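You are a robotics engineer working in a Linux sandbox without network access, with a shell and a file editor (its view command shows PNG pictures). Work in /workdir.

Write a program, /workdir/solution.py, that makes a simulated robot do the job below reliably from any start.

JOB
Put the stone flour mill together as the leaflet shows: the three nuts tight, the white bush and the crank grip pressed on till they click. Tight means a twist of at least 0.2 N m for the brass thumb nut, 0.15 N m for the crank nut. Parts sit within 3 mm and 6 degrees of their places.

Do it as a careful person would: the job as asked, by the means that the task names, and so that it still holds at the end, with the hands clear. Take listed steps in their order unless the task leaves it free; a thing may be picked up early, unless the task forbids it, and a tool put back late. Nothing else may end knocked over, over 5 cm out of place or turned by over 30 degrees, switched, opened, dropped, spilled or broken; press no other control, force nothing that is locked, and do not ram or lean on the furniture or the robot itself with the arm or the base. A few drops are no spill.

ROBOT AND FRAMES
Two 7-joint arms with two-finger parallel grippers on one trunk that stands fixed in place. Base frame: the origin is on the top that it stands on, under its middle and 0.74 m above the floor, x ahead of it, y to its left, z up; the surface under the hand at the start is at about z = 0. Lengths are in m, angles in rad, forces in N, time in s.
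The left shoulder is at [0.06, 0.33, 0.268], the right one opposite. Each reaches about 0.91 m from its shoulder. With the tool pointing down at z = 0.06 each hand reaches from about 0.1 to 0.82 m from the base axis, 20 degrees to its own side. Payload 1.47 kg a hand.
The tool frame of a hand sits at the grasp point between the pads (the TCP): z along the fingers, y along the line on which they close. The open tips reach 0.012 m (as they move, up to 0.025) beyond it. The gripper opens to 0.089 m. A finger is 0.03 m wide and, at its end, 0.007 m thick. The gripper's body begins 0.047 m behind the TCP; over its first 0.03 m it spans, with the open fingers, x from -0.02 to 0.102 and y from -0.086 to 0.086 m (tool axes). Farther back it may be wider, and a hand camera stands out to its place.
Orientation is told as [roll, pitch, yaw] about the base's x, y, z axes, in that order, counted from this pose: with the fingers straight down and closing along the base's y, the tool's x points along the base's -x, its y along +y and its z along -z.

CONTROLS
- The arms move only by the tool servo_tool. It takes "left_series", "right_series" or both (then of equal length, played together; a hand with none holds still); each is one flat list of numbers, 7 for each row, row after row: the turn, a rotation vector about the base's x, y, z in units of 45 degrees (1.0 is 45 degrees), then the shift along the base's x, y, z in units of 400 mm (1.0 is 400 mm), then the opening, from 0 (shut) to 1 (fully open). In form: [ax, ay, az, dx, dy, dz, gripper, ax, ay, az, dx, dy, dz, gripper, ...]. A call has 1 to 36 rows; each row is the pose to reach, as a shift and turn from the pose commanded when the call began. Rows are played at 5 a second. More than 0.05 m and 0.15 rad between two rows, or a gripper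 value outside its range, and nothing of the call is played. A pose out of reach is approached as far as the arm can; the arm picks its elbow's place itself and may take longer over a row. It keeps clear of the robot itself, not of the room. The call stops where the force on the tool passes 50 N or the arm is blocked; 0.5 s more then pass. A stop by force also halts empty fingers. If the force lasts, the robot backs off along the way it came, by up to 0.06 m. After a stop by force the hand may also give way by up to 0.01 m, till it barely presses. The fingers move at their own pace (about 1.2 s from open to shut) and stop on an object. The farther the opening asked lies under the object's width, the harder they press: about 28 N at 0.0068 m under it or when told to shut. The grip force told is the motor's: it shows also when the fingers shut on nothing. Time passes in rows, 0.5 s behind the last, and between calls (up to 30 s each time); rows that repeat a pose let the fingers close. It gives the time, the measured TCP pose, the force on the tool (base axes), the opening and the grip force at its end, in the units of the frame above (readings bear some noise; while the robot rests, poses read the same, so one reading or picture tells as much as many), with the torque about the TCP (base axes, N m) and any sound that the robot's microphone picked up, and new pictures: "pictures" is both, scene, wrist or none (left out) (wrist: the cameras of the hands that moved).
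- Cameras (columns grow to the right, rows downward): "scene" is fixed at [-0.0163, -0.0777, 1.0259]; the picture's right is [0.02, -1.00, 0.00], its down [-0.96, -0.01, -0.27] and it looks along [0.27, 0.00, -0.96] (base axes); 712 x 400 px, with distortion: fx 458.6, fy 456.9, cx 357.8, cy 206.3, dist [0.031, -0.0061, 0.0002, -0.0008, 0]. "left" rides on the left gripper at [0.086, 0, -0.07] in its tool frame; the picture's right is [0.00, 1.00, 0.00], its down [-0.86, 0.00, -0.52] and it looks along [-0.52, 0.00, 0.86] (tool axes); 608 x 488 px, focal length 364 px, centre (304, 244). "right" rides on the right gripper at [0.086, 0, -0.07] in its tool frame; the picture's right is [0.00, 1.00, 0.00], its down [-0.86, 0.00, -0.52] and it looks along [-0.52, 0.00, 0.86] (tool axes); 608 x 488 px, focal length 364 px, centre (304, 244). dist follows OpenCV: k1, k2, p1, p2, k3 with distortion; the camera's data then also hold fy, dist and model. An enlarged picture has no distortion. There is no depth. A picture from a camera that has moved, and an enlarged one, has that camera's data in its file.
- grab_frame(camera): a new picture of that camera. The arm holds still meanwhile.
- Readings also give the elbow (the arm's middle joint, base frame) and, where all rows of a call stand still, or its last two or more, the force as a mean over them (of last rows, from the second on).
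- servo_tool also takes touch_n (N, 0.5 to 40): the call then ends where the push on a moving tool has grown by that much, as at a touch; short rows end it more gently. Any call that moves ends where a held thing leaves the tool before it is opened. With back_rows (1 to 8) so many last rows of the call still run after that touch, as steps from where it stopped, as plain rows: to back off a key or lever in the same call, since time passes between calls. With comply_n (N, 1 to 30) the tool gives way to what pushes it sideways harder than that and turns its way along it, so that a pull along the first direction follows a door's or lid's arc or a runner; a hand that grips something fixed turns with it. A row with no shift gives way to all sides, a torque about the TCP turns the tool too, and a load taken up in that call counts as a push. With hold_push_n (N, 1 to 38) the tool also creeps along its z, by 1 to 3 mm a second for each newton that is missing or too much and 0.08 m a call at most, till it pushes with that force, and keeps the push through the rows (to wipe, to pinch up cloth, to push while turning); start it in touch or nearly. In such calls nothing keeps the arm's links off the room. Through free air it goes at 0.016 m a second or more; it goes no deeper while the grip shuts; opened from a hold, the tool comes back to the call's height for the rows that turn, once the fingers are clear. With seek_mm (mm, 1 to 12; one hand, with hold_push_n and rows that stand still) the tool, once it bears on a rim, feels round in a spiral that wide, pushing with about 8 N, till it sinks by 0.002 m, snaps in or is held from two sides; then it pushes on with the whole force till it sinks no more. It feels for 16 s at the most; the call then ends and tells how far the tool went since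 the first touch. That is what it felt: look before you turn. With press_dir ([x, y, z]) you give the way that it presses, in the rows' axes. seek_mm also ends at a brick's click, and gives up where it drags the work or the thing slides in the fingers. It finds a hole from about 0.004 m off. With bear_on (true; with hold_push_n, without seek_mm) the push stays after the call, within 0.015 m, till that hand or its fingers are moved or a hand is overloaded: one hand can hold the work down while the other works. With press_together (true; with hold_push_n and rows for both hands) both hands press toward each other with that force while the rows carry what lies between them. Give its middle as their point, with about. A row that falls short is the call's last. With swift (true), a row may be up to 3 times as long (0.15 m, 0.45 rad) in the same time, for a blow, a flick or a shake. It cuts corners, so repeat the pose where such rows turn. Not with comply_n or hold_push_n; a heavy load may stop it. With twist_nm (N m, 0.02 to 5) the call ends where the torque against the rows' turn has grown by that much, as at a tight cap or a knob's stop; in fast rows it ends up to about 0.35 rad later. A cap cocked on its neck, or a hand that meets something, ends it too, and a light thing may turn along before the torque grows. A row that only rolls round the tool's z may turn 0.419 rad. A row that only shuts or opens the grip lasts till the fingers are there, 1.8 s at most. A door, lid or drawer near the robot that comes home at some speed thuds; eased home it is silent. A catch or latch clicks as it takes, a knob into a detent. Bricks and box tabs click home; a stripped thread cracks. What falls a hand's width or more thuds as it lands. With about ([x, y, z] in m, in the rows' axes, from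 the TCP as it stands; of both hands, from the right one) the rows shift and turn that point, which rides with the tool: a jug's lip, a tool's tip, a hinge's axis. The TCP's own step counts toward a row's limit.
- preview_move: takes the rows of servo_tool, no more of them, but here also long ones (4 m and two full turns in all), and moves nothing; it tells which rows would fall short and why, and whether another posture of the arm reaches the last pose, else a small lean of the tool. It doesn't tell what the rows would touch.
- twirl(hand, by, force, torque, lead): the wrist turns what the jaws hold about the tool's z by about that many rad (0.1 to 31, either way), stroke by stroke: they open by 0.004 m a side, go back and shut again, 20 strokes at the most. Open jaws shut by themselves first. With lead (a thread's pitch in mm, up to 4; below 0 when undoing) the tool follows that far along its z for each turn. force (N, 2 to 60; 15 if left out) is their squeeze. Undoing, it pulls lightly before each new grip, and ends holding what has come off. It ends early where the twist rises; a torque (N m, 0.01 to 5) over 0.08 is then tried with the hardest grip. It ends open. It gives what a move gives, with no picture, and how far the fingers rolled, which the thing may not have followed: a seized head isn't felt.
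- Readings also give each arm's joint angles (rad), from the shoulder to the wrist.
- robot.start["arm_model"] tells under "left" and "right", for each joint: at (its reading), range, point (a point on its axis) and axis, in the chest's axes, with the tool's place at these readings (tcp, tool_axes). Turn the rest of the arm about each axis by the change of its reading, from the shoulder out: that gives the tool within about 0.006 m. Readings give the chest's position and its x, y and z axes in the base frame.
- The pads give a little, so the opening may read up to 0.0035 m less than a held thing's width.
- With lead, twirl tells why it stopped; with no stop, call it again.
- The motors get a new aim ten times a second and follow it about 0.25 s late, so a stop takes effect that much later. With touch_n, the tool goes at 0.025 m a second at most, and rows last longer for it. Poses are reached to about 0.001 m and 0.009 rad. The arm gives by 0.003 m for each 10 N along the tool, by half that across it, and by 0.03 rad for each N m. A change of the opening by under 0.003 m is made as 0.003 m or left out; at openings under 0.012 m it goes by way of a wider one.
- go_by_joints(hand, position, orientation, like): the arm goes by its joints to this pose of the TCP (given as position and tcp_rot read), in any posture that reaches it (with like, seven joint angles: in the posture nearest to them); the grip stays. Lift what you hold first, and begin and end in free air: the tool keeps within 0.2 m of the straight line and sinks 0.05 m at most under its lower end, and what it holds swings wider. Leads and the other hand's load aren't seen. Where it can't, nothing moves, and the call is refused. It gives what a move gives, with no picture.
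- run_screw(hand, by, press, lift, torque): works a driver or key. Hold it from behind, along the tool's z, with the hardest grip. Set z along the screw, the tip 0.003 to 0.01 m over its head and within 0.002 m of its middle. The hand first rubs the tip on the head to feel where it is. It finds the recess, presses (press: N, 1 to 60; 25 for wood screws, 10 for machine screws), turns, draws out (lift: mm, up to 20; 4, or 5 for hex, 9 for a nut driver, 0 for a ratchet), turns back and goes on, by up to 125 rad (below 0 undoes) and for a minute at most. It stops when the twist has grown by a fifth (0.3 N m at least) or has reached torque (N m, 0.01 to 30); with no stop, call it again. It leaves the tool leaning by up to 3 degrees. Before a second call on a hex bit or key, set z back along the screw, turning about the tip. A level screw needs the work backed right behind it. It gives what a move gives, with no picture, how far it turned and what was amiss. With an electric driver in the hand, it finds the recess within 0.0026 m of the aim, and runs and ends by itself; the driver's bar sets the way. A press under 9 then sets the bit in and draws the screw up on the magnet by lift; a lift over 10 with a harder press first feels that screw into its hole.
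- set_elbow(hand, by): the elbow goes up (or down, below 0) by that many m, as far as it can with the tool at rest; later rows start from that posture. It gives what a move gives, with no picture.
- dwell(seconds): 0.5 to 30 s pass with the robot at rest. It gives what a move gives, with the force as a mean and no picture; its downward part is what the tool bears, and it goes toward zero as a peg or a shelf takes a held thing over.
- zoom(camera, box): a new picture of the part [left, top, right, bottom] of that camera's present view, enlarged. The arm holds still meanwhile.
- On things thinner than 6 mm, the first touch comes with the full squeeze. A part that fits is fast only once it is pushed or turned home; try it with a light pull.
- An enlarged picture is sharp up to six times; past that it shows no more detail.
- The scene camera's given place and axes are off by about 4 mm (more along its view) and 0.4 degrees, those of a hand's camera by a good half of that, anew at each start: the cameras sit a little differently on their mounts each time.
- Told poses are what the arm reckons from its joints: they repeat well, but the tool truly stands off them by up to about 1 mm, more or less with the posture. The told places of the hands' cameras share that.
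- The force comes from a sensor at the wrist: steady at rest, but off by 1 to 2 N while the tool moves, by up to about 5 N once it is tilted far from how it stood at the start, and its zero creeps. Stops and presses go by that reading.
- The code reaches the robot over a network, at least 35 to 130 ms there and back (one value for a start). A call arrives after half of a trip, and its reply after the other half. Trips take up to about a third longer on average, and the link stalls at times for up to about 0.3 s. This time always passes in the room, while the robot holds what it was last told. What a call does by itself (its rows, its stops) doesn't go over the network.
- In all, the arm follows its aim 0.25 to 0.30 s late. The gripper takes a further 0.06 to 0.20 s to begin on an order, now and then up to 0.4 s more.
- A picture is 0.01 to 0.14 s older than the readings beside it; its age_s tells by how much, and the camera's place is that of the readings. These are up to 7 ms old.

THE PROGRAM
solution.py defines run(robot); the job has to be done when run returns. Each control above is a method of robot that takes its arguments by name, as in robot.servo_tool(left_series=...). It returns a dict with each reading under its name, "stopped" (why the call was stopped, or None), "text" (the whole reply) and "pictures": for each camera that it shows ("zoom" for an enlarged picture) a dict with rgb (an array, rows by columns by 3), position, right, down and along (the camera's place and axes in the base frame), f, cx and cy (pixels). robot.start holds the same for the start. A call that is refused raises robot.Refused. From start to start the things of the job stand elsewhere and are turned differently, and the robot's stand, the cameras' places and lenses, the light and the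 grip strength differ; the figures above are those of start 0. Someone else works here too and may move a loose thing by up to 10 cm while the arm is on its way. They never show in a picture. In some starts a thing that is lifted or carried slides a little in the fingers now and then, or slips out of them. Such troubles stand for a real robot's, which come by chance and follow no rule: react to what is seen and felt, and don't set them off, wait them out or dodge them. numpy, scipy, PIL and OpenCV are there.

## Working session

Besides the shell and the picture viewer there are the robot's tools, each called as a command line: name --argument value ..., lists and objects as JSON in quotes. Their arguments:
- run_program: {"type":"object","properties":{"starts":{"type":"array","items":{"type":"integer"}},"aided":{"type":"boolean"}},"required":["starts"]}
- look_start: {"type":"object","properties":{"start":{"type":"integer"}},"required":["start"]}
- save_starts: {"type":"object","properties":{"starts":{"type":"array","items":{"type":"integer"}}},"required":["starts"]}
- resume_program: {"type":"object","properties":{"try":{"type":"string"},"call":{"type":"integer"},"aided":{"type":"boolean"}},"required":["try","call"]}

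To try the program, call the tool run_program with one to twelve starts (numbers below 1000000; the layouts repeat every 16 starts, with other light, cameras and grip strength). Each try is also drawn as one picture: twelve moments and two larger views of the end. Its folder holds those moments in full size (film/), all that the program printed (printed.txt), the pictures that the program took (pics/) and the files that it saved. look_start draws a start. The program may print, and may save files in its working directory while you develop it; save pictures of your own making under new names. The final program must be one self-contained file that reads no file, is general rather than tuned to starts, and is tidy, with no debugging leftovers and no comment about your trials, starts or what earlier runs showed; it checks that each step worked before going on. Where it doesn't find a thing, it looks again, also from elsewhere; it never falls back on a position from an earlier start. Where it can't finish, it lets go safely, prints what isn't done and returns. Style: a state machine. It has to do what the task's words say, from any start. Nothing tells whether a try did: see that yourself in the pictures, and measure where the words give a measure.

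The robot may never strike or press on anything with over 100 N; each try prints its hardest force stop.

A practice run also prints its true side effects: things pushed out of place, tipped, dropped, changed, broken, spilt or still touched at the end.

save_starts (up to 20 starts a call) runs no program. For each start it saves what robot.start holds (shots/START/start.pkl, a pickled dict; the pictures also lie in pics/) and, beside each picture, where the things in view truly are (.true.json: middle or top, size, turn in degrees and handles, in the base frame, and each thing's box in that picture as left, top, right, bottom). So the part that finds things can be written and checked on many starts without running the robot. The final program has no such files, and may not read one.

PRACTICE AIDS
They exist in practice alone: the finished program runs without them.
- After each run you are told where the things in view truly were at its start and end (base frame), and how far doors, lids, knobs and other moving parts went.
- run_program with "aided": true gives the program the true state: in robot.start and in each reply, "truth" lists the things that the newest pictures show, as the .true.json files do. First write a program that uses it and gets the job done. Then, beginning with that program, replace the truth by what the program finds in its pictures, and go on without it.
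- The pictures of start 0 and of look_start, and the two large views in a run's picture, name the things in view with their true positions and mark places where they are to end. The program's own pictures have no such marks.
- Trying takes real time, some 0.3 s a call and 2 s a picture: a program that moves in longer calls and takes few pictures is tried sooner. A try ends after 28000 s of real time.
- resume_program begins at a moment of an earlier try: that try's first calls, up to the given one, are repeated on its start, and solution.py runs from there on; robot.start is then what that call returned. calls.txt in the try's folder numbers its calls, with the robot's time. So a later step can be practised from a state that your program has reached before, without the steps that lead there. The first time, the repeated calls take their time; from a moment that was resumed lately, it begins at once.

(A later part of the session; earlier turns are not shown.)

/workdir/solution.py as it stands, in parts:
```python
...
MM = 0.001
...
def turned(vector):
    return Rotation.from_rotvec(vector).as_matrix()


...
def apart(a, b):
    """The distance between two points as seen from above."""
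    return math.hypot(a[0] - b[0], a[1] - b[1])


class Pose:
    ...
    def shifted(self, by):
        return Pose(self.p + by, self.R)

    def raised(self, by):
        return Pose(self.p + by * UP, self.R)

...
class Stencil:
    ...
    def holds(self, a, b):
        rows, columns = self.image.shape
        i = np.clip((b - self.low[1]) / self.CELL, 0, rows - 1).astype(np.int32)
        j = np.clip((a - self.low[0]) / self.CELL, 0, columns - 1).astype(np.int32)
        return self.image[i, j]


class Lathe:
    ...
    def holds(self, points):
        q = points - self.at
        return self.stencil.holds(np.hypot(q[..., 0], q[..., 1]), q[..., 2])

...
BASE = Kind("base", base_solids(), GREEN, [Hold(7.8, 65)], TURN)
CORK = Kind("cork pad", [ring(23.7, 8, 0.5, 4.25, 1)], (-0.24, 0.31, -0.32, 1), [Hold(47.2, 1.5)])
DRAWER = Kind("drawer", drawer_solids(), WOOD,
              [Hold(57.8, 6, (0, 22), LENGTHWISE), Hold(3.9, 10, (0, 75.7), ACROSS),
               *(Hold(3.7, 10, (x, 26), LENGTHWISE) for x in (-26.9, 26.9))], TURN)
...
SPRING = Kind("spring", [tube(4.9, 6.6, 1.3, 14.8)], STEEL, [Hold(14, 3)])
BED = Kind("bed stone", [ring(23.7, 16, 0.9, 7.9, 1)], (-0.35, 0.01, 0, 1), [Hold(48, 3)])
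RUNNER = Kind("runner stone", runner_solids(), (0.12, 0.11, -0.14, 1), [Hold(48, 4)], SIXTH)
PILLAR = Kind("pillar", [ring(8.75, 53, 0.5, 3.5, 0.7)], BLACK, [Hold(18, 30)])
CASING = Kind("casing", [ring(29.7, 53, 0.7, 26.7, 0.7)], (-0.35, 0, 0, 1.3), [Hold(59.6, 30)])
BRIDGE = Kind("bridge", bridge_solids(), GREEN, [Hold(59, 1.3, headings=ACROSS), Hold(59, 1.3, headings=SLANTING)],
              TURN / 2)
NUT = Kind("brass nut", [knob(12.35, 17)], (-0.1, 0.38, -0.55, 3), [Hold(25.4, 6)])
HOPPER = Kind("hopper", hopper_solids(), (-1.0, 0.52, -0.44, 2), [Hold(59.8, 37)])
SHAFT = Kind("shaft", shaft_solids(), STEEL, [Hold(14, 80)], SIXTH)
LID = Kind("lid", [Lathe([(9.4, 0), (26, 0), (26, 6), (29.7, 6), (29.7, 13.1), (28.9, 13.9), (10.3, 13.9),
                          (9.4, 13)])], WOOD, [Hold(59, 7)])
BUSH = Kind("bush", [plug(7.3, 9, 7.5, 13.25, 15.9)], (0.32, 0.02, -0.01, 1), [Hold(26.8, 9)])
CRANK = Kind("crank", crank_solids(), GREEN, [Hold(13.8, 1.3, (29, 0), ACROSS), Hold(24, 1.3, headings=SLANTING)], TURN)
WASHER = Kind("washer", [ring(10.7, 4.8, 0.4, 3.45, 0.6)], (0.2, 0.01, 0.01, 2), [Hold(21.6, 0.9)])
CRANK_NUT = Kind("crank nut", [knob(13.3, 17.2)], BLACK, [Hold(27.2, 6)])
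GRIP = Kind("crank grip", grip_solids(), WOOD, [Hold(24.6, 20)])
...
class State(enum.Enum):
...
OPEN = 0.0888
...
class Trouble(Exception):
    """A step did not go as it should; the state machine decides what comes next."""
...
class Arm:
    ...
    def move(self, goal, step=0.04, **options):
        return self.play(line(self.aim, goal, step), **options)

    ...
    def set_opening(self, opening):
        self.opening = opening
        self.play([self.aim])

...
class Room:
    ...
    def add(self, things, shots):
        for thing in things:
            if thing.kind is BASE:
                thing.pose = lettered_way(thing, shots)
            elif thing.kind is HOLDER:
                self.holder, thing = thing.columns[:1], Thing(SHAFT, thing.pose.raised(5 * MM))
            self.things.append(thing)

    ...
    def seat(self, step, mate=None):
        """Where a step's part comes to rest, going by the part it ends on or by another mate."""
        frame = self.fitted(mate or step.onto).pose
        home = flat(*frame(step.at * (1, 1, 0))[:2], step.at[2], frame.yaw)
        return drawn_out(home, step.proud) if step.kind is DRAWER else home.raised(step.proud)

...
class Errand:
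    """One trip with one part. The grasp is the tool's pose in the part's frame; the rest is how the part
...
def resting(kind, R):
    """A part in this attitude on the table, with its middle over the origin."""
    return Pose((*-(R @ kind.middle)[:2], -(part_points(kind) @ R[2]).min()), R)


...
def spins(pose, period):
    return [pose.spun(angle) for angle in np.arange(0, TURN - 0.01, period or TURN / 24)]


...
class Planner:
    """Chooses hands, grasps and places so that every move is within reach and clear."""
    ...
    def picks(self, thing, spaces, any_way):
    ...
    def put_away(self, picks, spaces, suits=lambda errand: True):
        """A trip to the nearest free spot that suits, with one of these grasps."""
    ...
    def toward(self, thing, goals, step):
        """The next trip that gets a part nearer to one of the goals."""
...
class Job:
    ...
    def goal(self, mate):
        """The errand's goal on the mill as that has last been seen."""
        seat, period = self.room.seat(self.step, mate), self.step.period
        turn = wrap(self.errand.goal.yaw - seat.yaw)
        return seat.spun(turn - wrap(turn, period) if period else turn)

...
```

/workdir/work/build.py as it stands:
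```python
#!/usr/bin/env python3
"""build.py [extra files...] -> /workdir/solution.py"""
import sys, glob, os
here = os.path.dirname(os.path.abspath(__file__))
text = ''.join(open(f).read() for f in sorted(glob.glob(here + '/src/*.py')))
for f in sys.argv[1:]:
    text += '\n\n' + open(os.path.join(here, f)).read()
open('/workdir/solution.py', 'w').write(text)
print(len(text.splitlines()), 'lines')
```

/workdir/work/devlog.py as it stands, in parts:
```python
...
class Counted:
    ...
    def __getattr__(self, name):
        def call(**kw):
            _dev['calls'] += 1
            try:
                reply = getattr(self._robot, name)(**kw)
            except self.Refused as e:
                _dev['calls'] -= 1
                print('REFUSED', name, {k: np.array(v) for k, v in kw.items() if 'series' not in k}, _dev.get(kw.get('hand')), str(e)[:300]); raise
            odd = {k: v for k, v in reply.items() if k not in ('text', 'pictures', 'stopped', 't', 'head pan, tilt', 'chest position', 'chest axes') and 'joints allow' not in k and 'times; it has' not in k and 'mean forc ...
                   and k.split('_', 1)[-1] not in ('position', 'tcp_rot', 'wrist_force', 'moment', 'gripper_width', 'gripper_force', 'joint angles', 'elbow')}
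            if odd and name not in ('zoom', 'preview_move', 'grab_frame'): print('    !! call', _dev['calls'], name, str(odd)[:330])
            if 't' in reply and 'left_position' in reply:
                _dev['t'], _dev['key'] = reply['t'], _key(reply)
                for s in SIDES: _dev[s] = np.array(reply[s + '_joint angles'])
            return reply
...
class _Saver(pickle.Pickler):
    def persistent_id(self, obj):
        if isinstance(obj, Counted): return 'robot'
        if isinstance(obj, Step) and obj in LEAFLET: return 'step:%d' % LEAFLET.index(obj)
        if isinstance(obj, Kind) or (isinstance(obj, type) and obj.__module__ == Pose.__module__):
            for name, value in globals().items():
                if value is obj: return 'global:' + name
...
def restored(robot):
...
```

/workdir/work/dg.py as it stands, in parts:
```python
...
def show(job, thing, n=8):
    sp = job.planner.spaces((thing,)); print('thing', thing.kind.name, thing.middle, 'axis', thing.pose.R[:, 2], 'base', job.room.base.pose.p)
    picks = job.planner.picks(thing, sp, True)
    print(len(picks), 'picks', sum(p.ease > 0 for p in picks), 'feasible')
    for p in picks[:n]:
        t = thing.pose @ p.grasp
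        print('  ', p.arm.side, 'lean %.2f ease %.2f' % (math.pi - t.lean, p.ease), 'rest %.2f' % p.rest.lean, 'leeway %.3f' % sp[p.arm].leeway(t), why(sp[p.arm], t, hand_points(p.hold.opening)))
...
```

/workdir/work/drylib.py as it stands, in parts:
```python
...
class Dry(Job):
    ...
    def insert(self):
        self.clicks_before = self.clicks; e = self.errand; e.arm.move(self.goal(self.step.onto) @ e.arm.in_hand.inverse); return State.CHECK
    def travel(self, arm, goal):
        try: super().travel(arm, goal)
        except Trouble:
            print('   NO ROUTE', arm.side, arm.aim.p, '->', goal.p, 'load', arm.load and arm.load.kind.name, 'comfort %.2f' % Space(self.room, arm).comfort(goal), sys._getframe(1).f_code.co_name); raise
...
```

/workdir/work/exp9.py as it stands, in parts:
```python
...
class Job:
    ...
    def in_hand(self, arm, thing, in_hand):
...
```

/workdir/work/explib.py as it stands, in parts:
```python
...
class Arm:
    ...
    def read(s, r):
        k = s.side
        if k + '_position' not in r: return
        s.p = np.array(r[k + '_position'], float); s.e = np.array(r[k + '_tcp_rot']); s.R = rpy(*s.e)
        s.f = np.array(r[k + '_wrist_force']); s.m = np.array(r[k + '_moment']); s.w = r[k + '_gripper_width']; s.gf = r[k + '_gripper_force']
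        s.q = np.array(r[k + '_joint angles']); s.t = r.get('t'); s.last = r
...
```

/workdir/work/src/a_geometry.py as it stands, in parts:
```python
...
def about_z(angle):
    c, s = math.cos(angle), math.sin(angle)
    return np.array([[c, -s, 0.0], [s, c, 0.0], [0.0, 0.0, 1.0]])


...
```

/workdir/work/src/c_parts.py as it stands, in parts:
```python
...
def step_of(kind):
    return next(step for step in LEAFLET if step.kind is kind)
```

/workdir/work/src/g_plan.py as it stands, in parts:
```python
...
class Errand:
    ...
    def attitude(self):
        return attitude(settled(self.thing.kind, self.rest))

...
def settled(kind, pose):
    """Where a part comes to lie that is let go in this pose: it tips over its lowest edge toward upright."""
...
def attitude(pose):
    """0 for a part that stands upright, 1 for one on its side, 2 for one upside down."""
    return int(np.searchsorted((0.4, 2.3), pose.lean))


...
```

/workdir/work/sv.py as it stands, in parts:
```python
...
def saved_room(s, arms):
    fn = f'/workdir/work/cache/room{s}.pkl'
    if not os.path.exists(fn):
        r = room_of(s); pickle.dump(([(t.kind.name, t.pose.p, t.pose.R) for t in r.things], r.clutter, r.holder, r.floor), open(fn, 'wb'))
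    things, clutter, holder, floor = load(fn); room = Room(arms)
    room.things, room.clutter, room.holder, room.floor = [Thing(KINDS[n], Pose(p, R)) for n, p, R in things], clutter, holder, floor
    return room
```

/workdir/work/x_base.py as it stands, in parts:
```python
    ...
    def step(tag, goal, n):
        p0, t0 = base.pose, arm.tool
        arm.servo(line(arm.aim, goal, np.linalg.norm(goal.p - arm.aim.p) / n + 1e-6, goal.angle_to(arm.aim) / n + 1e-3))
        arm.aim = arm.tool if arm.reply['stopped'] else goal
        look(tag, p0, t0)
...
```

```bash
cd /workdir/work; cat > exp15.py <<'EOF'
# ---- experiment: throw parts down any way up, and let the job set them upright again
_LIMIT, _SURVEYS = 2700, 30
_TRUE = {'flour drawer': DRAWER, 'cork pad': CORK, 'bed stone': BED, 'stone spring': SPRING, 'runner stone': RUNNER, 'stone casing': CASING, 'mill pillar': PILLAR, 'mill bridge': BRIDGE,
         'grain hopper': HOPPER, 'hopper lid': LID, 'drive shaft': SHAFT, 'mill crank': CRANK, 'crank washer': WASHER, 'brass thumb nut': NUT, 'shaft bush': BUSH, 'crank nut': CRANK_NUT, 'crank grip': GRIP}
class Spy(Counted):
    def __getattr__(self, name):
        call = Counted.__getattr__(self, name)
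        def spied(**kw):
            reply = call(**kw); truth = reply.get('truth')
            if truth and name == 'zoom': _dev['truth'] = truth['things'] if isinstance(truth, dict) else truth
            return reply
        return spied
_counted_print = print
def print(*a, **k):
    if not (a and a[0] == '    !! call' and "'truth'" in a[-1][:10]): _counted_print(*a, **k)
def _tell(thing, tag):
    mine = [t for t in _dev.get('truth', []) if _TRUE.get(t['name'].rstrip(' 12')) is thing.kind]
    t = min(mine, key=lambda t: apart(t['centre'], thing.middle), default=None)
    print('  ##', tag, thing.kind.name, 'mine', thing.middle / MM, 'lean %.0f' % math.degrees(thing.pose.lean), '| true', t and (t['centre'], t['tilt'], t.get('foot_top_z')))
class Throw(Job):
    def __init__(self, robot, plan):
        super().__init__(robot); self.plan, self.target, self.throwing, self.rng = plan, None, False, np.random.default_rng(int(os.getcwd().split('start')[-1]))
    def choose(self):
        checkpoint(self)
        while True:
            if self.target is None:
                if not self.plan or time.time() - _T0 > _LIMIT - 300: return None
                self.target, self.turn = self.plan.pop(0); self.step = step_of(self.target); self.throwing = True
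                self.setbacks.clear(); self.rounds.clear()
            things = sorted((t for t in self.room.loose if t.kind is self.target), key=lambda t: (-t.stray, -attitude(t.pose)))
            self.rounds[self.step] += 1
            if not things or self.worn_out:
                print('  ## RESULT', self.target.name, 'LOST' if not things else 'WORN')
                if not things: return None
                self.target = None; continue
            thing = things[0]
            if self.throwing:
                spaces = self.planner.spaces((thing,)); picks = []
                for p in self.planner.picks(thing, spaces, self.target is not SHAFT):
                    tool = thing.pose @ p.grasp; pitch = math.asin(tool.R[2, 0])
                    if p.ease > 0.2 and p.hold is thing.kind.holds[0] and (abs(pitch) > 0.5) == (self.turn > 0.95):
                        way = -1 if pitch > 0.1 else 1
                        R = turned(way * self.turn * tool.R[:, 1]) @ thing.pose.R
                        picks.append(Errand(thing, p.arm, p.hold, p.grasp, resting(thing.kind, R).raised(0.03), p.ease, p.merit))
                self.errand = picks and self.planner.put_away([p for arm in self.arms for p in [p for p in picks if p.arm is arm][:2]], spaces)
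                if not self.errand: print('  ## no throw', self.target.name); self.target = None; continue
            else:
                self.errand = e = self.planner.toward(thing, spins(self.room.seat(self.step, BASE), self.step.period), self.step)
                if not e: print('  ## RESULT', self.target.name, 'NO WAY'); self.target = None; continue
                print('  errand', e.thing.kind.name, e.arm.side, e.thing.middle / MM, 'lean %.0f > %.0f' % (math.degrees(e.thing.pose.lean), math.degrees(e.rest.lean)), 'SEAT' if e.step else e.goal.p / MM, 'ease %.2f' % e.ease, 'w %.1f' % (e.hold.width / MM))
            return State.LOCATE
    def locate(self):
        thing = self.errand.thing; lean = thing.pose.lean
        nxt = super().locate()
        if not self.throwing: _tell(thing, 'locate (was %.0f)' % math.degrees(lean))
        if nxt is State.GRASP and self.errand.step:
            print('  ## RESULT', self.target.name, 'ok setbacks', self.setbacks[self.step], 'rounds', self.rounds[self.step]); self.target = None
            return State.CHOOSE
        return nxt
    def set_down(self):
        if not self.throwing:
            thing = self.errand.thing; nxt = super().set_down(); _tell(thing, 'set down'); return nxt
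        arm = self.errand.arm; self.throwing = False
        self.travel(arm, self.errand.goal @ arm.in_hand.inverse)
        arm.set_opening(OPEN); arm.move(arm.aim.raised(0.06)); arm.set_opening(0.0)
        raise Trouble('thrown')
def run(robot):
    robot = Spy(robot); job = restored(robot)
    if job: return job.run(State.CHOOSE)
    s = int(os.getcwd().split('start')[-1]) % 16; i = [0, 1, 2, 4, 5, 7, 8, 9, 10, 12, 13, 14].index(s)
    first = [(NUT, 1.6), (CRANK_NUT, 1.6), (BUSH, 1.6), (LID, 1.7), (NUT, 0.8), (HOPPER, 0.9), (CRANK_NUT, 0.9), (BUSH, 0.9), (PILLAR, 0.7), (HOPPER, 1.7), (SPRING, 0.9), (RUNNER, 1.6)]
    later = [(SHAFT, 0.5), (CRANK, 1.7), (CASING, 1.4), (BED, 1.6), (DRAWER, 1.7), (SHAFT, 0.9)]
    plan = [first[(i + 5 * k) % 12] for k in range(4)]; plan.insert(2, later[i % 6]); plan.append(first[(i + 20) % 12])
    seen = set(); plan = [p for p in plan if not (p[0] in seen or seen.add(p[0]))]
    Throw(robot, plan).run()
EOF
sed -i 's/if isinstance(obj, Counted): return/if isinstance(obj, Counted): return/' devlog.py; sed -i "s/k not in ('text', 'pictures',/k not in ('truth', 'text', 'pictures',/" devlog.py; python3 build.py devlog.py exp15.py; python3 -c "
import ast;ast.parse(open('/workdir/solution.py').read())"; cat > t29.py <<'EOF'
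from drylib import *
import os
src = open('exp15.py').read()
class Counted: pass
_dev = {}; _T0 = time.time()
def checkpoint(j): pass
os.getcwd = lambda: 'start3'
exec(src.replace('class Throw(Job)', 'class Throw(Dry)'))
def survey(self):
    self.surveys += 1
    if self.sought: self.sought.pose = resting(self.sought.kind, turned((0, self.sought.kind.leans[-1], 0))).shifted(self.errand.goal.p * (1, 1, 0)); self.sought = None
    return State.CHOOSE
Throw.survey = survey
rb = Kin(0); job = Throw(rb, [(NUT, 1.6), (LID, 1.7), (SHAFT, .5), (HOPPER, .9), (CRANK, 1.7), (DRAWER, 1.7), (BED, 1.6), (CASING, 1.4), (BUSH, 1.6)]); job.room = saved_room(0, job.arms); job.planner = Planner(job.room); job.run()
EOF
python3 t29.py 2>&1 | grep "RESULT\|no throw\|Error\|line\|NO ROUTE" | cut -c1-150
```

```text
2716 lines
  ## RESULT brass nut ok setbacks 2 rounds 4
  ## RESULT lid ok setbacks 2 rounds 3
  ## RESULT shaft NO WAY
  ## RESULT hopper ok setbacks 2 rounds 4
  ## RESULT crank ok setbacks 2 rounds 3
  ## RESULT drawer ok setbacks 2 rounds 5
  ## RESULT bed stone ok setbacks 2 rounds 4
  ## RESULT casing ok setbacks 2 rounds 4
  ## RESULT bush ok setbacks 2 rounds 4
```

```bash
cd /workdir/work; cat > t30.py <<'EOF'
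from drylib import *
from dg import show
rb = Kin(0); job = Dry(rb); job.room = room = saved_room(0, job.arms); pl = job.planner = Planner(room)
step = step_of(SHAFT); thing = next(t for t in room.loose if t.kind is SHAFT)
room.things = [room.base, thing]
for at, yaw in (((0.45, -0.2, 0), 0), ((0.45, -0.2, 0), 2), ((0.35, 0.3, 0), 4)):
    thing.pose = resting(SHAFT, about_z(yaw) @ turned((0, math.pi / 2, 0))).shifted(at)
    show(job, thing, 3)
    for i in range(3):
        e = pl.toward(thing, spins(room.seat(step, BASE), step.period), step)
        print('toward', e and (e.goal.p, e.rest.lean, e.ease, bool(e.step)))
        if not e or e.step: break
        e.thing.pose = settled(e.thing.kind, e.goal)
EOF
python3 t30.py | cut -c1-160; python3 t29.py | grep -B4 "shaft NO"
```

```text
thing shaft [ 0.45  -0.2    0.007] axis [1. 0. 0.] base [0.313 0.021 0.   ]
90 picks 32 feasible
   right lean 0.00 ease 1.19 rest 1.57 leeway 0.484 hand(pt [103. -17. -72.] col [ 0.55 -0.18] top 0.10)=2.24 q6=2.53
   left lean 0.00 ease 1.08 rest 1.57 leeway 0.198 q7=0.92 q7^=0.92
   left lean 0.00 ease 1.16 rest 1.57 leeway 0.215 reach^=1.75 reach=1.85
toward (array([ 0.456, -0.258,  0.007]), 1.5707963267948963, np.float64(1.0772299363895133), False)
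toward (array([ 0.456, -0.2  , -0.001]), 0.0, np.float64(0.6957959609942409), False)
toward (array([0.313, 0.021, 0.083]), 0.0, 1.2247916540503503, True)
thing shaft [ 0.45  -0.2    0.007] axis [-0.416  0.909  0.   ] base [0.313 0.021 0.   ]
90 picks 56 feasible
   right lean 0.60 ease 1.18 rest 0.00 leeway 0.404 table=1.40 hand(pt [ 103.   17. -100.] col [0.31 0.02] top 0.05)=1.78
   right lean 0.00 ease 1.15 rest 1.57 leeway 0.510 hand(pt [ 19. -65. -44.] col [ 0.54 -0.2 ] top 0.06)=1.52 q7=2.17
   right lean 0.00 ease 1.13 rest 1.57 leeway 0.461 hand(pt [-19.  65. -44.] col [ 0.54 -0.2 ] top 0.06)=1.52 q7=1.76
toward (array([ 0.456, -0.2  , -0.001]), 0.0, np.float64(0.5101428250506921), False)
toward (array([0.313, 0.021, 0.083]), 0.0, 1.2247916540503503, True)
thing shaft [0.35  0.3   0.007] axis [-0.654 -0.757  0.   ] base [0.313 0.021 0.   ]
90 picks 49 feasible
   left lean 0.00 ease 1.20 rest 1.57 leeway 0.549 q6=2.12 q4=2.75
   left lean 0.00 ease 1.20 rest 1.57 leeway 0.523 q6=2.09 q4=2.22
   left lean 0.60 ease 1.11 rest 0.00 leeway 0.449 wristl=1.36 wristl^=1.36
toward (array([ 0.472,  0.12 , -0.001]), 0.0, np.float64(0.5039488596549629), False)
toward (array([0.313, 0.021, 0.083]), 0.0, 1.24, True)
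  ## locate (was 0) lid mine [560.611 190.267   6.95 ] lean 0 | true None
  ## RESULT lid ok setbacks 2 rounds 3
shaft: could not put it on a free spot of the table: thrown
shaft: the shaft is not where it was
  ## RESULT shaft NO WAY
```

run_program --starts '[0,1,2,4,5,7,8,9,10,12,13,14]' --aided true

```text
start 0: the program ran to its end; ended at 1042 s after 634 calls; force stops 0; side effects: none; picture: runs/036_start0/film.png
truly, at the start (base frame, m): mill base middle [0.313, 0.021, 0.06], turned 7.0 degrees; flour drawer middle [0.187, -0.286, 0.017], turned -141.0 degrees; cork pad middle [0.133, 0.039, 0.004], turned 16.0 degrees; bed stone middle [0.173, 0.271, 0.008], turned -176.0 degrees; stone spring middle [0.182, 0.167, 0.008], turned 134.0 degrees; runner stone middle [0.103, 0.164, 0.01], turned -118.0 degrees; stone casing middle [0.588, 0.067, 0.026], turned -161.0 degrees; mill pillar middle [0.32, -0.136, 0.027], turned 153.0 degrees; mill pillar middle [0.317, -0.077, 0.027], turned 51.0 degrees; mill bridge middle [0.481, 0.043, 0.004], turned 79.0 degrees; grain hopper middle [0.375, -0.322, 0.028], turned -171.0 degrees; hopper lid middle [0.319, -0.222, 0.007], turned 124.0 degrees; drive shaft middle [0.377, 0.125, 0.062], turned -120.0 degrees; mill crank middle [0.413, -0.182, 0.013], turned -87.0 degrees; crank washer middle [0.453, 0.235, 0.003], turned -80.0 degrees; brass thumb nut middle [0.075, -0.087, 0.009], turned 62.0 degrees
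truly, at the end (base frame, m): mill base middle [0.313, 0.021, 0.06], turned 7.0 degrees; flour drawer middle [0.187, -0.286, 0.017], turned -141.0 degrees; cork pad middle [0.133, 0.039, 0.004], turned 16.0 degrees; bed stone middle [0.173, 0.271, 0.008], turned -176.0 degrees; stone spring middle [0.632, 0.167, 0.008], turned -17.0 degrees; runner stone middle [0.103, 0.164, 0.01], turned -118.0 degrees; stone casing middle [0.588, 0.067, 0.026], turned -161.0 degrees; mill pillar middle [0.32, -0.136, 0.027], turned 153.0 degrees; mill pillar middle [0.185, 0.168, 0.027], turned 7.0 degrees; mill bridge middle [0.481, 0.043, 0.004], turned 79.0 degrees; grain hopper middle [0.393, -0.296, 0.028], turned 148.0 degrees; hopper lid middle [0.291, -0.284, 0.007], turned -42.0 degrees; drive shaft middle [0.456, -0.072, 0.057], turned 154.0 degrees; mill crank middle [0.413, -0.182, 0.013], turned -87.0 degrees; crank washer middle [0.453, 0.235, 0.003], turned -80.0 degrees; brass thumb nut middle [0.075, -0.087, 0.009], turned 62.0 degrees

start 1: the program ran to its end; ended at 882 s after 527 calls; force stops 0; side effects: none; picture: runs/036_start1/film.png
truly, at the start (base frame, m): mill base middle [0.359, 0.025, 0.06], turned -86.0 degrees; cork pad middle [0.183, 0.135, 0.004], turned 169.0 degrees; stone spring middle [0.426, 0.338, 0.008], turned -161.0 degrees; runner stone middle [0.579, 0.121, 0.01], turned 179.0 degrees; stone casing middle [0.308, 0.233, 0.026], turned -158.0 degrees; mill pillar middle [0.279, -0.079, 0.027], turned 80.0 degrees; mill pillar middle [0.494, -0.041, 0.027], turned -86.0 degrees; mill bridge middle [0.264, 0.35, 0.004], turned -2.0 degrees; grain hopper middle [0.479, 0.156, 0.028], turned 150.0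 degrees; hopper lid middle [0.425, -0.242, 0.007], turned -95.0 degrees; drive shaft middle [0.453, 0.065, 0.062], turned -77.0 degrees; mill crank middle [0.303, -0.166, 0.013], turned 43.0 degrees; crank washer middle [0.442, 0.423, 0.003], turned -1.0 degrees; brass thumb nut middle [0.262, 0.044, 0.009], turned 31.0 degrees; brass thumb nut middle [0.059, -0.137, 0.009], turned 71.0 degrees; shaft bush middle [0.237, -0.042, 0.008], turned 0.0 degrees
truly, at the end (base frame, m): mill base middle [0.359, 0.025, 0.06], turned -86.0 degrees; flour drawer middle [0.121, -0.011, 0.017], turned 88.0 degrees; cork pad middle [0.183, 0.135, 0.004], turned 169.0 degrees; bed stone middle [0.049, 0.16, 0.008], turned -69.0 degrees; stone spring middle [0.426, 0.338, 0.008], turned -161.0 degrees; runner stone middle [0.577, 0.087, 0.01], turned 23.0 degrees; stone casing middle [0.308, 0.233, 0.026], turned -158.0 degrees; mill pillar middle [0.279, -0.079, 0.027], turned 80.0 degrees; mill pillar middle [0.494, -0.041, 0.027], turned -86.0 degrees; mill bridge middle [0.264, 0.35, 0.004], turned -2.0 degrees; grain hopper middle [0.633, 0.171, 0.028], turned -111.0 degrees; hopper lid middle [0.425, -0.242, 0.007], turned -95.0 degrees; drive shaft middle [0.453, 0.065, 0.062], turned -77.0 degrees; mill crank middle [0.424, 0.247, 0.005], turned -77.0 degrees; crank washer middle [0.442, 0.423, 0.003], turned -1.0 degrees; brass thumb nut middle [0.265, -0.141, 0.009], turned 75.0 degrees

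start 2: the program ran to its end; ended at 906 s after 542 calls; force stops 0; side effects: none; picture: runs/036_start2/film.png
truly, at the start (base frame, m): mill base middle [0.324, 0.064, 0.06], turned -20.0 degrees; flour drawer middle [0.327, -0.062, 0.017], turned -87.0 degrees; cork pad middle [0.333, 0.209, 0.004], turned -18.0 degrees; bed stone middle [0.446, 0.229, 0.008], turned -96.0 degrees; runner stone middle [0.45, -0.051, 0.01], turned -81.0 degrees; stone casing middle [0.198, 0.26, 0.026], turned 26.0 degrees; mill pillar middle [0.134, -0.251, 0.027], turned -5.0 degrees; mill pillar middle [0.144, -0.204, 0.027], turned -9.0 degrees; mill bridge middle [0.48, 0.355, 0.004], turned -73.0 degrees; grain hopper middle [0.12, 0.001, 0.028], turned 83.0 degrees; hopper lid middle [0.374, -0.192, 0.007], turned -28.0 degrees; drive shaft middle [0.471, 0.11, 0.062], turned -66.0 degrees; mill crank middle [0.411, -0.287, 0.013], turned 156.0 degrees; crank washer middle [0.203, 0.432, 0.003], turned 87.0 degrees; brass thumb nut middle [0.508, -0.298, 0.009], turned 2.0 degrees; brass thumb nut middle [0.161, -0.141, 0.009], turned 153.0 degrees
truly, at the end (base frame, m): mill base middle [0.324, 0.064, 0.06], turned -20.0 degrees; cork pad middle [0.333, 0.209, 0.004], turned -18.0 degrees; bed stone middle [0.446, 0.229, 0.008], turned -96.0 degrees; stone spring middle [0.279, 0.312, 0.008], turned -77.0 degrees; runner stone middle [0.45, -0.051, 0.01], turned -81.0 degrees; mill bridge middle [0.48, 0.355, 0.004], turned -73.0 degrees; grain hopper middle [0.12, 0.072, 0.028], turned 31.0 degrees; hopper lid middle [0.374, -0.192, 0.007], turned -28.0 degrees; drive shaft middle [0.471, 0.11, 0.062], turned -66.0 degrees; mill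 crank middle [0.411, -0.287, 0.013], turned 156.0 degrees; crank washer middle [0.203, 0.432, 0.003], turned 87.0 degrees; brass thumb nut middle [0.44, -0.136, 0.009], turned 0.0 degrees; shaft bush middle [0.327, -0.326, 0.008], turned 78.0 degrees; crank nut middle [0.395, 0.421, 0.009], turned 2.0 degrees; crank grip middle [0.586, 0.152, 0.012], turned 86.0 degrees; wheel spacer middle [0.313, 0.495, 0.005], turned -76.0 degrees

start 4: the program ran to its end; ended at 1189 s after 640 calls; force stops 0; side effects: none; picture: runs/036_start4/film.png
truly, at the start (base frame, m): mill base middle [0.351, 0.034, 0.06], turned -91.0 degrees; flour drawer middle [0.21, -0.175, 0.017], turned -88.0 degrees; cork pad middle [0.244, -0.087, 0.004], turned 160.0 degrees; bed stone middle [0.204, 0.232, 0.008], turned 166.0 degrees; stone spring middle [0.367, 0.357, 0.008], turned 139.0 degrees; runner stone middle [0.301, 0.318, 0.01], turned -53.0 degrees; stone casing middle [0.303, 0.214, 0.026], turned -118.0 degrees; mill pillar middle [0.209, -0.34, 0.027], turned 119.0 degrees; mill pillar middle [0.3, -0.258, 0.027], turned -79.0 degrees; mill bridge middle [0.413, 0.24, 0.004], turned -67.0 degrees; grain hopper middle [0.133, -0.025, 0.028], turned 25.0 degrees; hopper lid middle [0.385, -0.365, 0.007], turned -179.0 degrees; drive shaft middle [0.489, 0.08, 0.062], turned -56.0 degrees; mill crank middle [0.4, -0.173, 0.013], turned 34.0 degrees; crank washer middle [0.272, 0.06, 0.003], turned 35.0 degrees; brass thumb nut middle [0.166, -0.254, 0.009], turned 156.0 degrees
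truly, at the end (base frame, m): mill base middle [0.351, 0.034, 0.06], turned -91.0 degrees; flour drawer middle [0.21, -0.175, 0.017], turned -88.0 degrees; cork pad middle [0.241, -0.085, 0.004], turned 159.0 degrees; bed stone middle [0.52, 0.328, 0.008], turned -95.0 degrees; stone spring middle [0.367, 0.357, 0.008], turned 139.0 degrees; runner stone middle [0.642, 0.287, 0.01], turned -10.0 degrees; stone casing middle [0.303, 0.214, 0.026], turned -118.0 degrees; mill pillar middle [0.312, -0.119, 0.027], turned 149.0 degrees; mill pillar middle [0.392, -0.104, 0.027], turned -152.0 degrees; mill bridge middle [0.413, 0.24, 0.004], turned -67.0 degrees; grain hopper middle [0.133, -0.025, 0.028], turned 25.0 degrees; hopper lid middle [0.6, 0.146, 0.007], turned -30.0 degrees; drive shaft middle [0.489, 0.08, 0.062], turned -56.0 degrees; mill crank middle [0.4, -0.173, 0.013], turned 34.0 degrees; crank washer middle [0.272, 0.06, 0.003], turned 35.0 degrees; brass thumb nut middle [0.166, -0.254, 0.009], turned 156.0 degrees

start 5: the program ran to its end; ended at 897 s after 500 calls; force stops 0; side effects: none; picture: runs/036_start5/film.png
truly, at the start (base frame, m): mill base middle [0.221, 0.074, 0.06], turned -171.0 degrees; flour drawer middle [0.287, -0.107, 0.017], turned 2.0 degrees; cork pad middle [0.424, -0.14, 0.004], turned 174.0 degrees; bed stone middle [0.354, 0.379, 0.008], turned 152.0 degrees; stone spring middle [0.071, 0.22, 0.008], turned 124.0 degrees; runner stone middle [0.195, 0.328, 0.01], turned -25.0 degrees; stone casing middle [0.52, 0.075, 0.026], turned -96.0 degrees; mill pillar middle [0.359, -0.095, 0.027], turned 112.0 degrees; mill pillar middle [0.107, 0.006, 0.027], turned -91.0 degrees; mill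 bridge middle [0.425, 0.103, 0.004], turned 100.0 degrees; grain hopper middle [0.3, -0.335, 0.028], turned 52.0 degrees; hopper lid middle [0.124, -0.219, 0.007], turned -172.0 degrees; drive shaft middle [0.416, -0.008, 0.062], turned -87.0 degrees; mill crank middle [0.341, -0.217, 0.013], turned -9.0 degrees; crank washer middle [0.325, 0.278, 0.003], turned 33.0 degrees; brass thumb nut middle [0.192, -0.224, 0.009], turned 18.0 degrees
truly, at the end (base frame, m): mill base middle [0.221, 0.074, 0.06], turned -171.0 degrees; flour drawer middle [0.225, -0.194, 0.017], turned -60.0 degrees; cork pad middle [0.424, -0.14, 0.004], turned 174.0 degrees; bed stone middle [0.354, 0.379, 0.008], turned 152.0 degrees; stone spring middle [0.071, 0.22, 0.008], turned 124.0 degrees; runner stone middle [0.195, 0.328, 0.01], turned -25.0 degrees; stone casing middle [0.52, 0.075, 0.026], turned -96.0 degrees; mill pillar middle [0.359, -0.095, 0.027], turned 112.0 degrees; mill pillar middle [0.107, 0.006, 0.027], turned -91.0 degrees; mill bridge middle [0.425, 0.103, 0.004], turned 100.0 degrees; grain hopper middle [0.184, -0.088, 0.028], turned 83.0 degrees; hopper lid middle [0.124, -0.219, 0.007], turned -172.0 degrees; drive shaft middle [0.416, -0.008, 0.062], turned -87.0 degrees; mill crank middle [0.341, -0.217, 0.013], turned -9.0 degrees; crank washer middle [0.325, 0.278, 0.003], turned 33.0 degrees; brass thumb nut middle [0.484, 0.298, 0.009], turned 58.0 degrees

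start 7: the program ran to its end; ended at 710 s after 423 calls; force stops 0; side effects: none; picture: runs/036_start7/film.png
truly, at the start (base frame, m): mill base middle [0.351, -0.073, 0.06], turned -97.0 degrees; flour drawer middle [0.08, -0.141, 0.017], turned -177.0 degrees; cork pad middle [0.121, -0.006, 0.004], turned 172.0 degrees; bed stone middle [0.202, 0.277, 0.008], turned 52.0 degrees; stone spring middle [0.338, 0.211, 0.008], turned 166.0 degrees; runner stone middle [0.345, 0.139, 0.01], turned -106.0 degrees; stone casing middle [0.227, -0.048, 0.026], turned -55.0 degrees; mill pillar middle [0.476, -0.137, 0.027], turned -95.0 degrees; mill pillar middle [0.388, -0.272, 0.027], turned -179.0 degrees; mill bridge middle [0.422, 0.273, 0.004], turned -88.0 degrees; grain hopper middle [0.445, -0.399, 0.028], turned 116.0 degrees; hopper lid middle [0.293, -0.433, 0.007], turned -123.0 degrees; drive shaft middle [0.449, -0.066, 0.062], turned -82.0 degrees; mill crank middle [0.497, 0.026, 0.013], turned 102.0 degrees; crank washer middle [0.558, 0.068, 0.003], turned -152.0 degrees; brass thumb nut middle [0.348, -0.271, 0.009], turned 173.0 degrees
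truly, at the end (base frame, m): mill base middle [0.351, -0.073, 0.06], turned -97.0 degrees; flour drawer middle [0.08, -0.141, 0.017], turned -177.0 degrees; cork pad middle [0.121, -0.006, 0.004], turned 172.0 degrees; bed stone middle [0.202, 0.277, 0.008], turned 52.0 degrees; stone spring middle [0.472, 0.185, 0.008], turned 100.0 degrees; runner stone middle [0.345, 0.139, 0.01], turned -106.0 degrees; stone casing middle [0.227, -0.048, 0.026], turned -55.0 degrees; mill pillar middle [0.479, -0.144, 0.027], turned -94.0 degrees; mill pillar middle [0.388, -0.272, 0.027], turned -179.0 degrees; mill bridge middle [0.441, 0.296, 0.004], turned -30.0 degrees; grain hopper middle [0.407, 0.074, 0.028], turned -38.0 degrees; hopper lid middle [0.293, -0.433, 0.007], turned -123.0 degrees; drive shaft middle [0.471, -0.128, 0.007], turned -55.0 degrees; mill crank middle [0.497, 0.026, 0.013], turned 102.0 degrees; crank washer middle [0.558, 0.068, 0.003], turned -152.0 degrees; brass thumb nut middle [0.348, -0.271, 0.009], turned 173.0 degrees
not done: the cork pad is not fitted

start 8: the program ran to its end; ended at 1167 s after 692 calls; force stops 0; side effects: none; picture: runs/036_start8/film.png
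truly, at the start (base frame, m): mill base middle [0.366, 0.172, 0.06], turned -89.0 degrees; flour drawer middle [0.145, -0.162, 0.017], turned -114.0 degrees; cork pad middle [0.249, 0.068, 0.004], turned -82.0 degrees; bed stone middle [0.143, 0.237, 0.008], turned -118.0 degrees; stone spring middle [0.2, 0.217, 0.008], turned 132.0 degrees; runner stone middle [0.259, 0.166, 0.01], turned 95.0 degrees; stone casing middle [0.171, 0.457, 0.026], turned -124.0 degrees; mill pillar middle [0.413, 0.031, 0.027], turned 16.0 degrees; mill pillar middle [0.47, -0.032, 0.027], turned 89.0 degrees; mill bridge middle [0.328, 0.408, 0.004], turned 160.0 degrees; grain hopper middle [0.117, -0.002, 0.028], turned 116.0 degrees; hopper lid middle [0.483, 0.131, 0.007], turned 83.0 degrees; drive shaft middle [0.5, 0.225, 0.062], turned -105.0 degrees; mill crank middle [0.298, -0.056, 0.013], turned 161.0 degrees; crank washer middle [0.442, 0.461, 0.003], turned -50.0 degrees; brass thumb nut middle [0.335, 0.004, 0.009], turned 142.0 degrees
truly, at the end (base frame, m): mill base middle [0.366, 0.172, 0.06], turned -89.0 degrees; flour drawer middle [0.145, -0.162, 0.017], turned -114.0 degrees; cork pad middle [0.249, 0.068, 0.004], turned -82.0 degrees; bed stone middle [0.143, 0.237, 0.008], turned -118.0 degrees; stone spring middle [0.2, 0.217, 0.008], turned 132.0 degrees; runner stone middle [0.513, 0.366, 0.01], turned -84.0 degrees; stone casing middle [0.171, 0.458, 0.026], turned -124.0 degrees; mill pillar middle [0.413, 0.031, 0.027], turned 16.0 degrees; mill pillar middle [0.47, -0.032, 0.027], turned 89.0 degrees; mill bridge middle [0.328, 0.408, 0.004], turned 160.0 degrees; grain hopper middle [0.343, 0.313, 0.028], turned 63.0 degrees; mill crank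 middle [0.298, -0.056, 0.013], turned 161.0 degrees; crank washer middle [0.442, 0.461, 0.003], turned -50.0 degrees; brass thumb nut middle [0.317, -0.169, 0.009], turned -99.0 degrees; brass thumb nut middle [0.432, -0.186, 0.009], turned -122.0 degrees; shaft bush middle [0.405, -0.037, 0.008], turned -149.0 degrees

start 9: the program ran to its end; ended at 847 s after 508 calls; force stops 0; side effects: none; picture: runs/036_start9/film.png
truly, at the start (base frame, m): mill base middle [0.284, 0.123, 0.06], turned -85.0 degrees; flour drawer middle [0.15, -0.087, 0.017], turned 150.0 degrees; cork pad middle [0.271, -0.038, 0.004], turned -85.0 degrees; bed stone middle [0.373, 0.294, 0.008], turned -40.0 degrees; stone spring middle [0.194, 0.134, 0.008], turned 142.0 degrees; runner stone middle [0.483, 0.313, 0.01], turned -174.0 degrees; stone casing middle [0.247, 0.359, 0.026], turned 128.0 degrees; mill pillar middle [0.518, -0.094, 0.027], turned 150.0 degrees; mill pillar middle [0.089, 0.087, 0.027], turned 124.0 degrees; mill bridge middle [0.612, 0.293, 0.004], turned 146.0 degrees; grain hopper middle [0.388, 0.153, 0.028], turned -163.0 degrees; hopper lid middle [0.47, 0.033, 0.007], turned 12.0 degrees; drive shaft middle [0.499, 0.138, 0.062], turned -56.0 degrees; mill crank middle [0.453, -0.069, 0.013], turned 107.0 degrees; crank washer middle [0.133, 0.175, 0.003], turned -59.0 degrees; brass thumb nut middle [0.34, -0.153, 0.009], turned 130.0 degrees
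truly, at the end (base frame, m): mill base middle [0.284, 0.123, 0.06], turned -85.0 degrees; flour drawer middle [0.15, -0.087, 0.017], turned 150.0 degrees; cork pad middle [0.271, -0.038, 0.004], turned -85.0 degrees; bed stone middle [0.373, 0.294, 0.008], turned -40.0 degrees; stone spring middle [0.194, 0.134, 0.008], turned 142.0 degrees; runner stone middle [0.483, 0.313, 0.01], turned -174.0 degrees; stone casing middle [0.247, 0.359, 0.026], turned 128.0 degrees; mill pillar middle [0.518, -0.094, 0.027], turned 150.0 degrees; mill pillar middle [0.089, 0.087, 0.027], turned 124.0 degrees; mill bridge middle [0.612, 0.293, 0.004], turned 146.0 degrees; grain hopper middle [0.37, 0.144, 0.026], turned -39.0 degrees; hopper lid middle [0.47, 0.033, 0.007], turned 12.0 degrees; drive shaft middle [0.499, 0.138, 0.062], turned -56.0 degrees; mill crank middle [0.413, -0.101, 0.013], turned -133.0 degrees; crank washer middle [0.133, 0.175, 0.003], turned -59.0 degrees; brass thumb nut middle [0.36, -0.118, 0.009], turned 87.0 degrees
not done: the cork pad is not fitted

start 10: the program ran to its end; ended at 1204 s after 768 calls; force stops 0; side effects: none; picture: runs/036_start10/film.png
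truly, at the start (base frame, m): mill base middle [0.339, 0.039, 0.06], turned 153.0 degrees; flour drawer middle [0.273, -0.085, 0.017], turned -90.0 degrees; cork pad middle [0.482, 0.234, 0.004], turned 94.0 degrees; bed stone middle [0.215, 0.185, 0.008], turned 15.0 degrees; stone spring middle [0.215, 0.013, 0.008], turned 167.0 degrees; runner stone middle [0.455, -0.097, 0.01], turned -6.0 degrees; stone casing middle [0.211, 0.306, 0.026], turned -99.0 degrees; mill pillar middle [0.289, 0.178, 0.027], turned 103.0 degrees; mill pillar middle [0.292, -0.172, 0.027], turned 179.0 degrees; mill bridge middle [0.656, 0.267, 0.004], turned 117.0 degrees; hopper lid middle [0.388, -0.22, 0.007], turned 40.0 degrees; drive shaft middle [0.498, 0.099, 0.062], turned -83.0 degrees; mill crank middle [0.411, -0.322, 0.013], turned 45.0 degrees; crank washer middle [0.37, 0.311, 0.003], turned 136.0 degrees; brass thumb nut middle [0.462, -0.156, 0.009], turned -28.0 degrees; shaft bush middle [0.296, -0.294, 0.008], turned 160.0 degrees
truly, at the end (base frame, m): 
not done: the cork pad is not fitted

start 12: the program ran to its end; ended at 325 s after 188 calls; force stops 0; side effects: none; picture: runs/036_start12/film.png
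truly, at the start (base frame, m): mill base middle [0.324, -0.069, 0.06], turned -97.0 degrees; flour drawer middle [0.291, -0.469, 0.017], turned 58.0 degrees; cork pad middle [0.179, 0.013, 0.004], turned 72.0 degrees; bed stone middle [0.359, 0.292, 0.008], turned -123.0 degrees; stone spring middle [0.508, 0.127, 0.008], turned 38.0 degrees; runner stone middle [0.67, 0.087, 0.01], turned -133.0 degrees; stone casing middle [0.498, 0.304, 0.026], turned -87.0 degrees; mill pillar middle [0.159, -0.144, 0.027], turned -12.0 degrees; mill pillar middle [0.245, -0.195, 0.027], turned -156.0 degrees; mill bridge middle [0.551, 0.034, 0.004], turned 97.0 degrees; grain hopper middle [0.456, -0.123, 0.028], turned 179.0 degrees; hopper lid middle [0.433, -0.417, 0.007], turned 157.0 degrees; drive shaft middle [0.469, -0.012, 0.062], turned -83.0 degrees; mill crank middle [0.414, -0.254, 0.013], turned -78.0 degrees; crank washer middle [0.307, 0.107, 0.003], turned -93.0 degrees; brass thumb nut middle [0.14, -0.095, 0.009], turned 145.0 degrees
truly, at the end (base frame, m): mill base middle [0.324, -0.069, 0.06], turned -97.0 degrees; flour drawer middle [0.291, -0.469, 0.017], turned 58.0 degrees; cork pad middle [0.179, 0.013, 0.004], turned 72.0 degrees; bed stone middle [0.359, 0.292, 0.008], turned -123.0 degrees; stone spring middle [0.508, 0.127, 0.008], turned 38.0 degrees; runner stone middle [0.67, 0.087, 0.01], turned -133.0 degrees; stone casing middle [0.498, 0.304, 0.026], turned -87.0 degrees; mill pillar middle [0.159, -0.144, 0.027], turned -12.0 degrees; mill pillar middle [0.245, -0.195, 0.027], turned -156.0 degrees; mill bridge middle [0.553, 0.035, 0.004], turned 100.0 degrees; grain hopper middle [0.525, -0.037, 0.025], turned -11.0 degrees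; hopper lid middle [0.433, -0.417, 0.007], turned 157.0 degrees; drive shaft middle [0.469, -0.012, 0.062], turned -84.0 degrees; mill crank middle [0.414, -0.254, 0.013], turned -78.0 degrees; crank washer middle [0.307, 0.107, 0.003], turned -93.0 degrees; brass thumb nut middle [0.14, -0.095, 0.009], turned 145.0 degrees
not done: the cork pad is not fitted

start 13: the program ran to its end; ended at 758 s after 466 calls; force stops 0; side effects: none; picture: runs/036_start13/film.png
truly, at the start (base frame, m): mill base middle [0.297, 0.095, 0.06], turned -88.0 degrees; flour drawer middle [0.097, -0.114, 0.017], turned -5.0 degrees; bed stone middle [0.27, 0.33, 0.008], turned -149.0 degrees; stone spring middle [0.268, 0.2, 0.008], turned 53.0 degrees; runner stone middle [0.263, 0.433, 0.01], turned -168.0 degrees; stone casing middle [0.36, 0.241, 0.026], turned -47.0 degrees; mill pillar middle [0.131, -0.012, 0.027], turned -167.0 degrees; mill pillar middle [0.33, -0.136, 0.027], turned -87.0 degrees; mill bridge middle [0.524, 0.182, 0.004], turned -109.0 degrees; grain hopper middle [0.325, -0.05, 0.028], turned 31.0 degrees; hopper lid middle [0.192, 0.081, 0.007], turned -37.0 degrees; drive shaft middle [0.422, 0.153, 0.062], turned -81.0 degrees; mill crank middle [0.359, -0.23, 0.013], turned 104.0 degrees; crank washer middle [0.477, 0.291, 0.003], turned -90.0 degrees; brass thumb nut middle [0.413, -0.064, 0.009], turned 98.0 degrees; brass thumb nut middle [0.116, 0.044, 0.009], turned 18.0 degrees
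truly, at the end (base frame, m): mill base middle [0.297, 0.095, 0.06], turned -88.0 degrees; flour drawer middle [0.097, -0.114, 0.017], turned -5.0 degrees; cork pad middle [0.143, 0.247, 0.004], turned -101.0 degrees; bed stone middle [0.27, 0.33, 0.008], turned -149.0 degrees; runner stone middle [0.263, 0.433, 0.01], turned -168.0 degrees; stone casing middle [0.392, 0.249, 0.026], turned 13.0 degrees; mill pillar middle [0.184, -0.184, 0.027], turned -143.0 degrees; mill pillar middle [0.33, -0.136, 0.027], turned -87.0 degrees; mill bridge middle [0.524, 0.182, 0.004], turned -109.0 degrees; grain hopper middle [0.325, -0.05, 0.028], turned 31.0 degrees; hopper lid middle [0.216, -0.072, 0.007], turned 112.0 degrees; drive shaft middle [0.422, 0.153, 0.062], turned -81.0 degrees; mill crank middle [0.359, -0.23, 0.013], turned 104.0 degrees; crank washer middle [0.477, 0.291, 0.003], turned -90.0 degrees; brass thumb nut middle [0.413, -0.064, 0.009], turned 98.0 degrees; brass thumb nut middle [0.116, 0.044, 0.009], turned 18.0 degrees

start 14: the program ran to its end; ended at 922 s after 551 calls; force stops 0; side effects: none; picture: runs/036_start14/film.png
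truly, at the start (base frame, m): mill base middle [0.35, -0.088, 0.06], turned -96.0 degrees; flour drawer middle [0.406, -0.312, 0.017], turned 83.0 degrees; cork pad middle [0.312, 0.153, 0.004], turned -38.0 degrees; stone spring middle [0.416, 0.108, 0.008], turned 147.0 degrees; runner stone middle [0.348, 0.262, 0.01], turned -165.0 degrees; stone casing middle [0.46, 0.299, 0.026], turned -32.0 degrees; mill pillar middle [0.17, -0.031, 0.027], turned 77.0 degrees; mill pillar middle [0.369, -0.229, 0.027], turned 133.0 degrees; mill bridge middle [0.575, 0.064, 0.004], turned -159.0 degrees; grain hopper middle [0.209, -0.106, 0.028], turned 28.0 degrees; hopper lid middle [0.337, -0.462, 0.007], turned 39.0 degrees; drive shaft middle [0.457, -0.01, 0.062], turned -106.0 degrees; mill crank middle [0.156, -0.398, 0.013], turned -105.0 degrees; crank washer middle [0.377, 0.088, 0.003], turned 59.0 degrees; brass thumb nut middle [0.302, -0.374, 0.009], turned 86.0 degrees; shaft bush middle [0.447, -0.117, 0.008], turned -33.0 degrees
truly, at the end (base frame, m): mill base middle [0.35, -0.088, 0.06], turned -96.0 degrees; flour drawer middle [0.406, -0.312, 0.017], turned 83.0 degrees; mill pillar middle [0.17, -0.031, 0.027], turned 77.0 degrees; grain hopper middle [0.209, -0.106, 0.028], turned 28.0 degrees; hopper lid middle [0.341, -0.467, 0.007], turned 39.0 degrees; drive shaft middle [0.449, -0.054, 0.03], turned -118.0 degrees; mill crank middle [0.156, -0.398, 0.013], turned -105.0 degrees; brass thumb nut middle [0.23, -0.215, 0.009], turned -62.0 degrees; brass thumb nut middle [0.297, -0.392, 0.009], turned 99.0 degrees; shaft bush middle [0.447, -0.117, 0.008], turned -33.0 degrees; corner post middle [0.237, -0.66, 0.073], turned -90.0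 degrees; warmer pane middle [0.255, -0.77, 0.054], turned -90.0 degrees; heat dial middle [0.137, -0.71, 0.008], turned -65.0 degrees; corner post middle [0.287, -0.66, 0.073], turned -90.0 degrees; warmer pane middle [0.3, -0.77, 0.054], turned -90.0 degrees; corner post middle [0.337, -0.66, 0.073], turned -90.0 degrees
not done: the cork pad is not fitted
```

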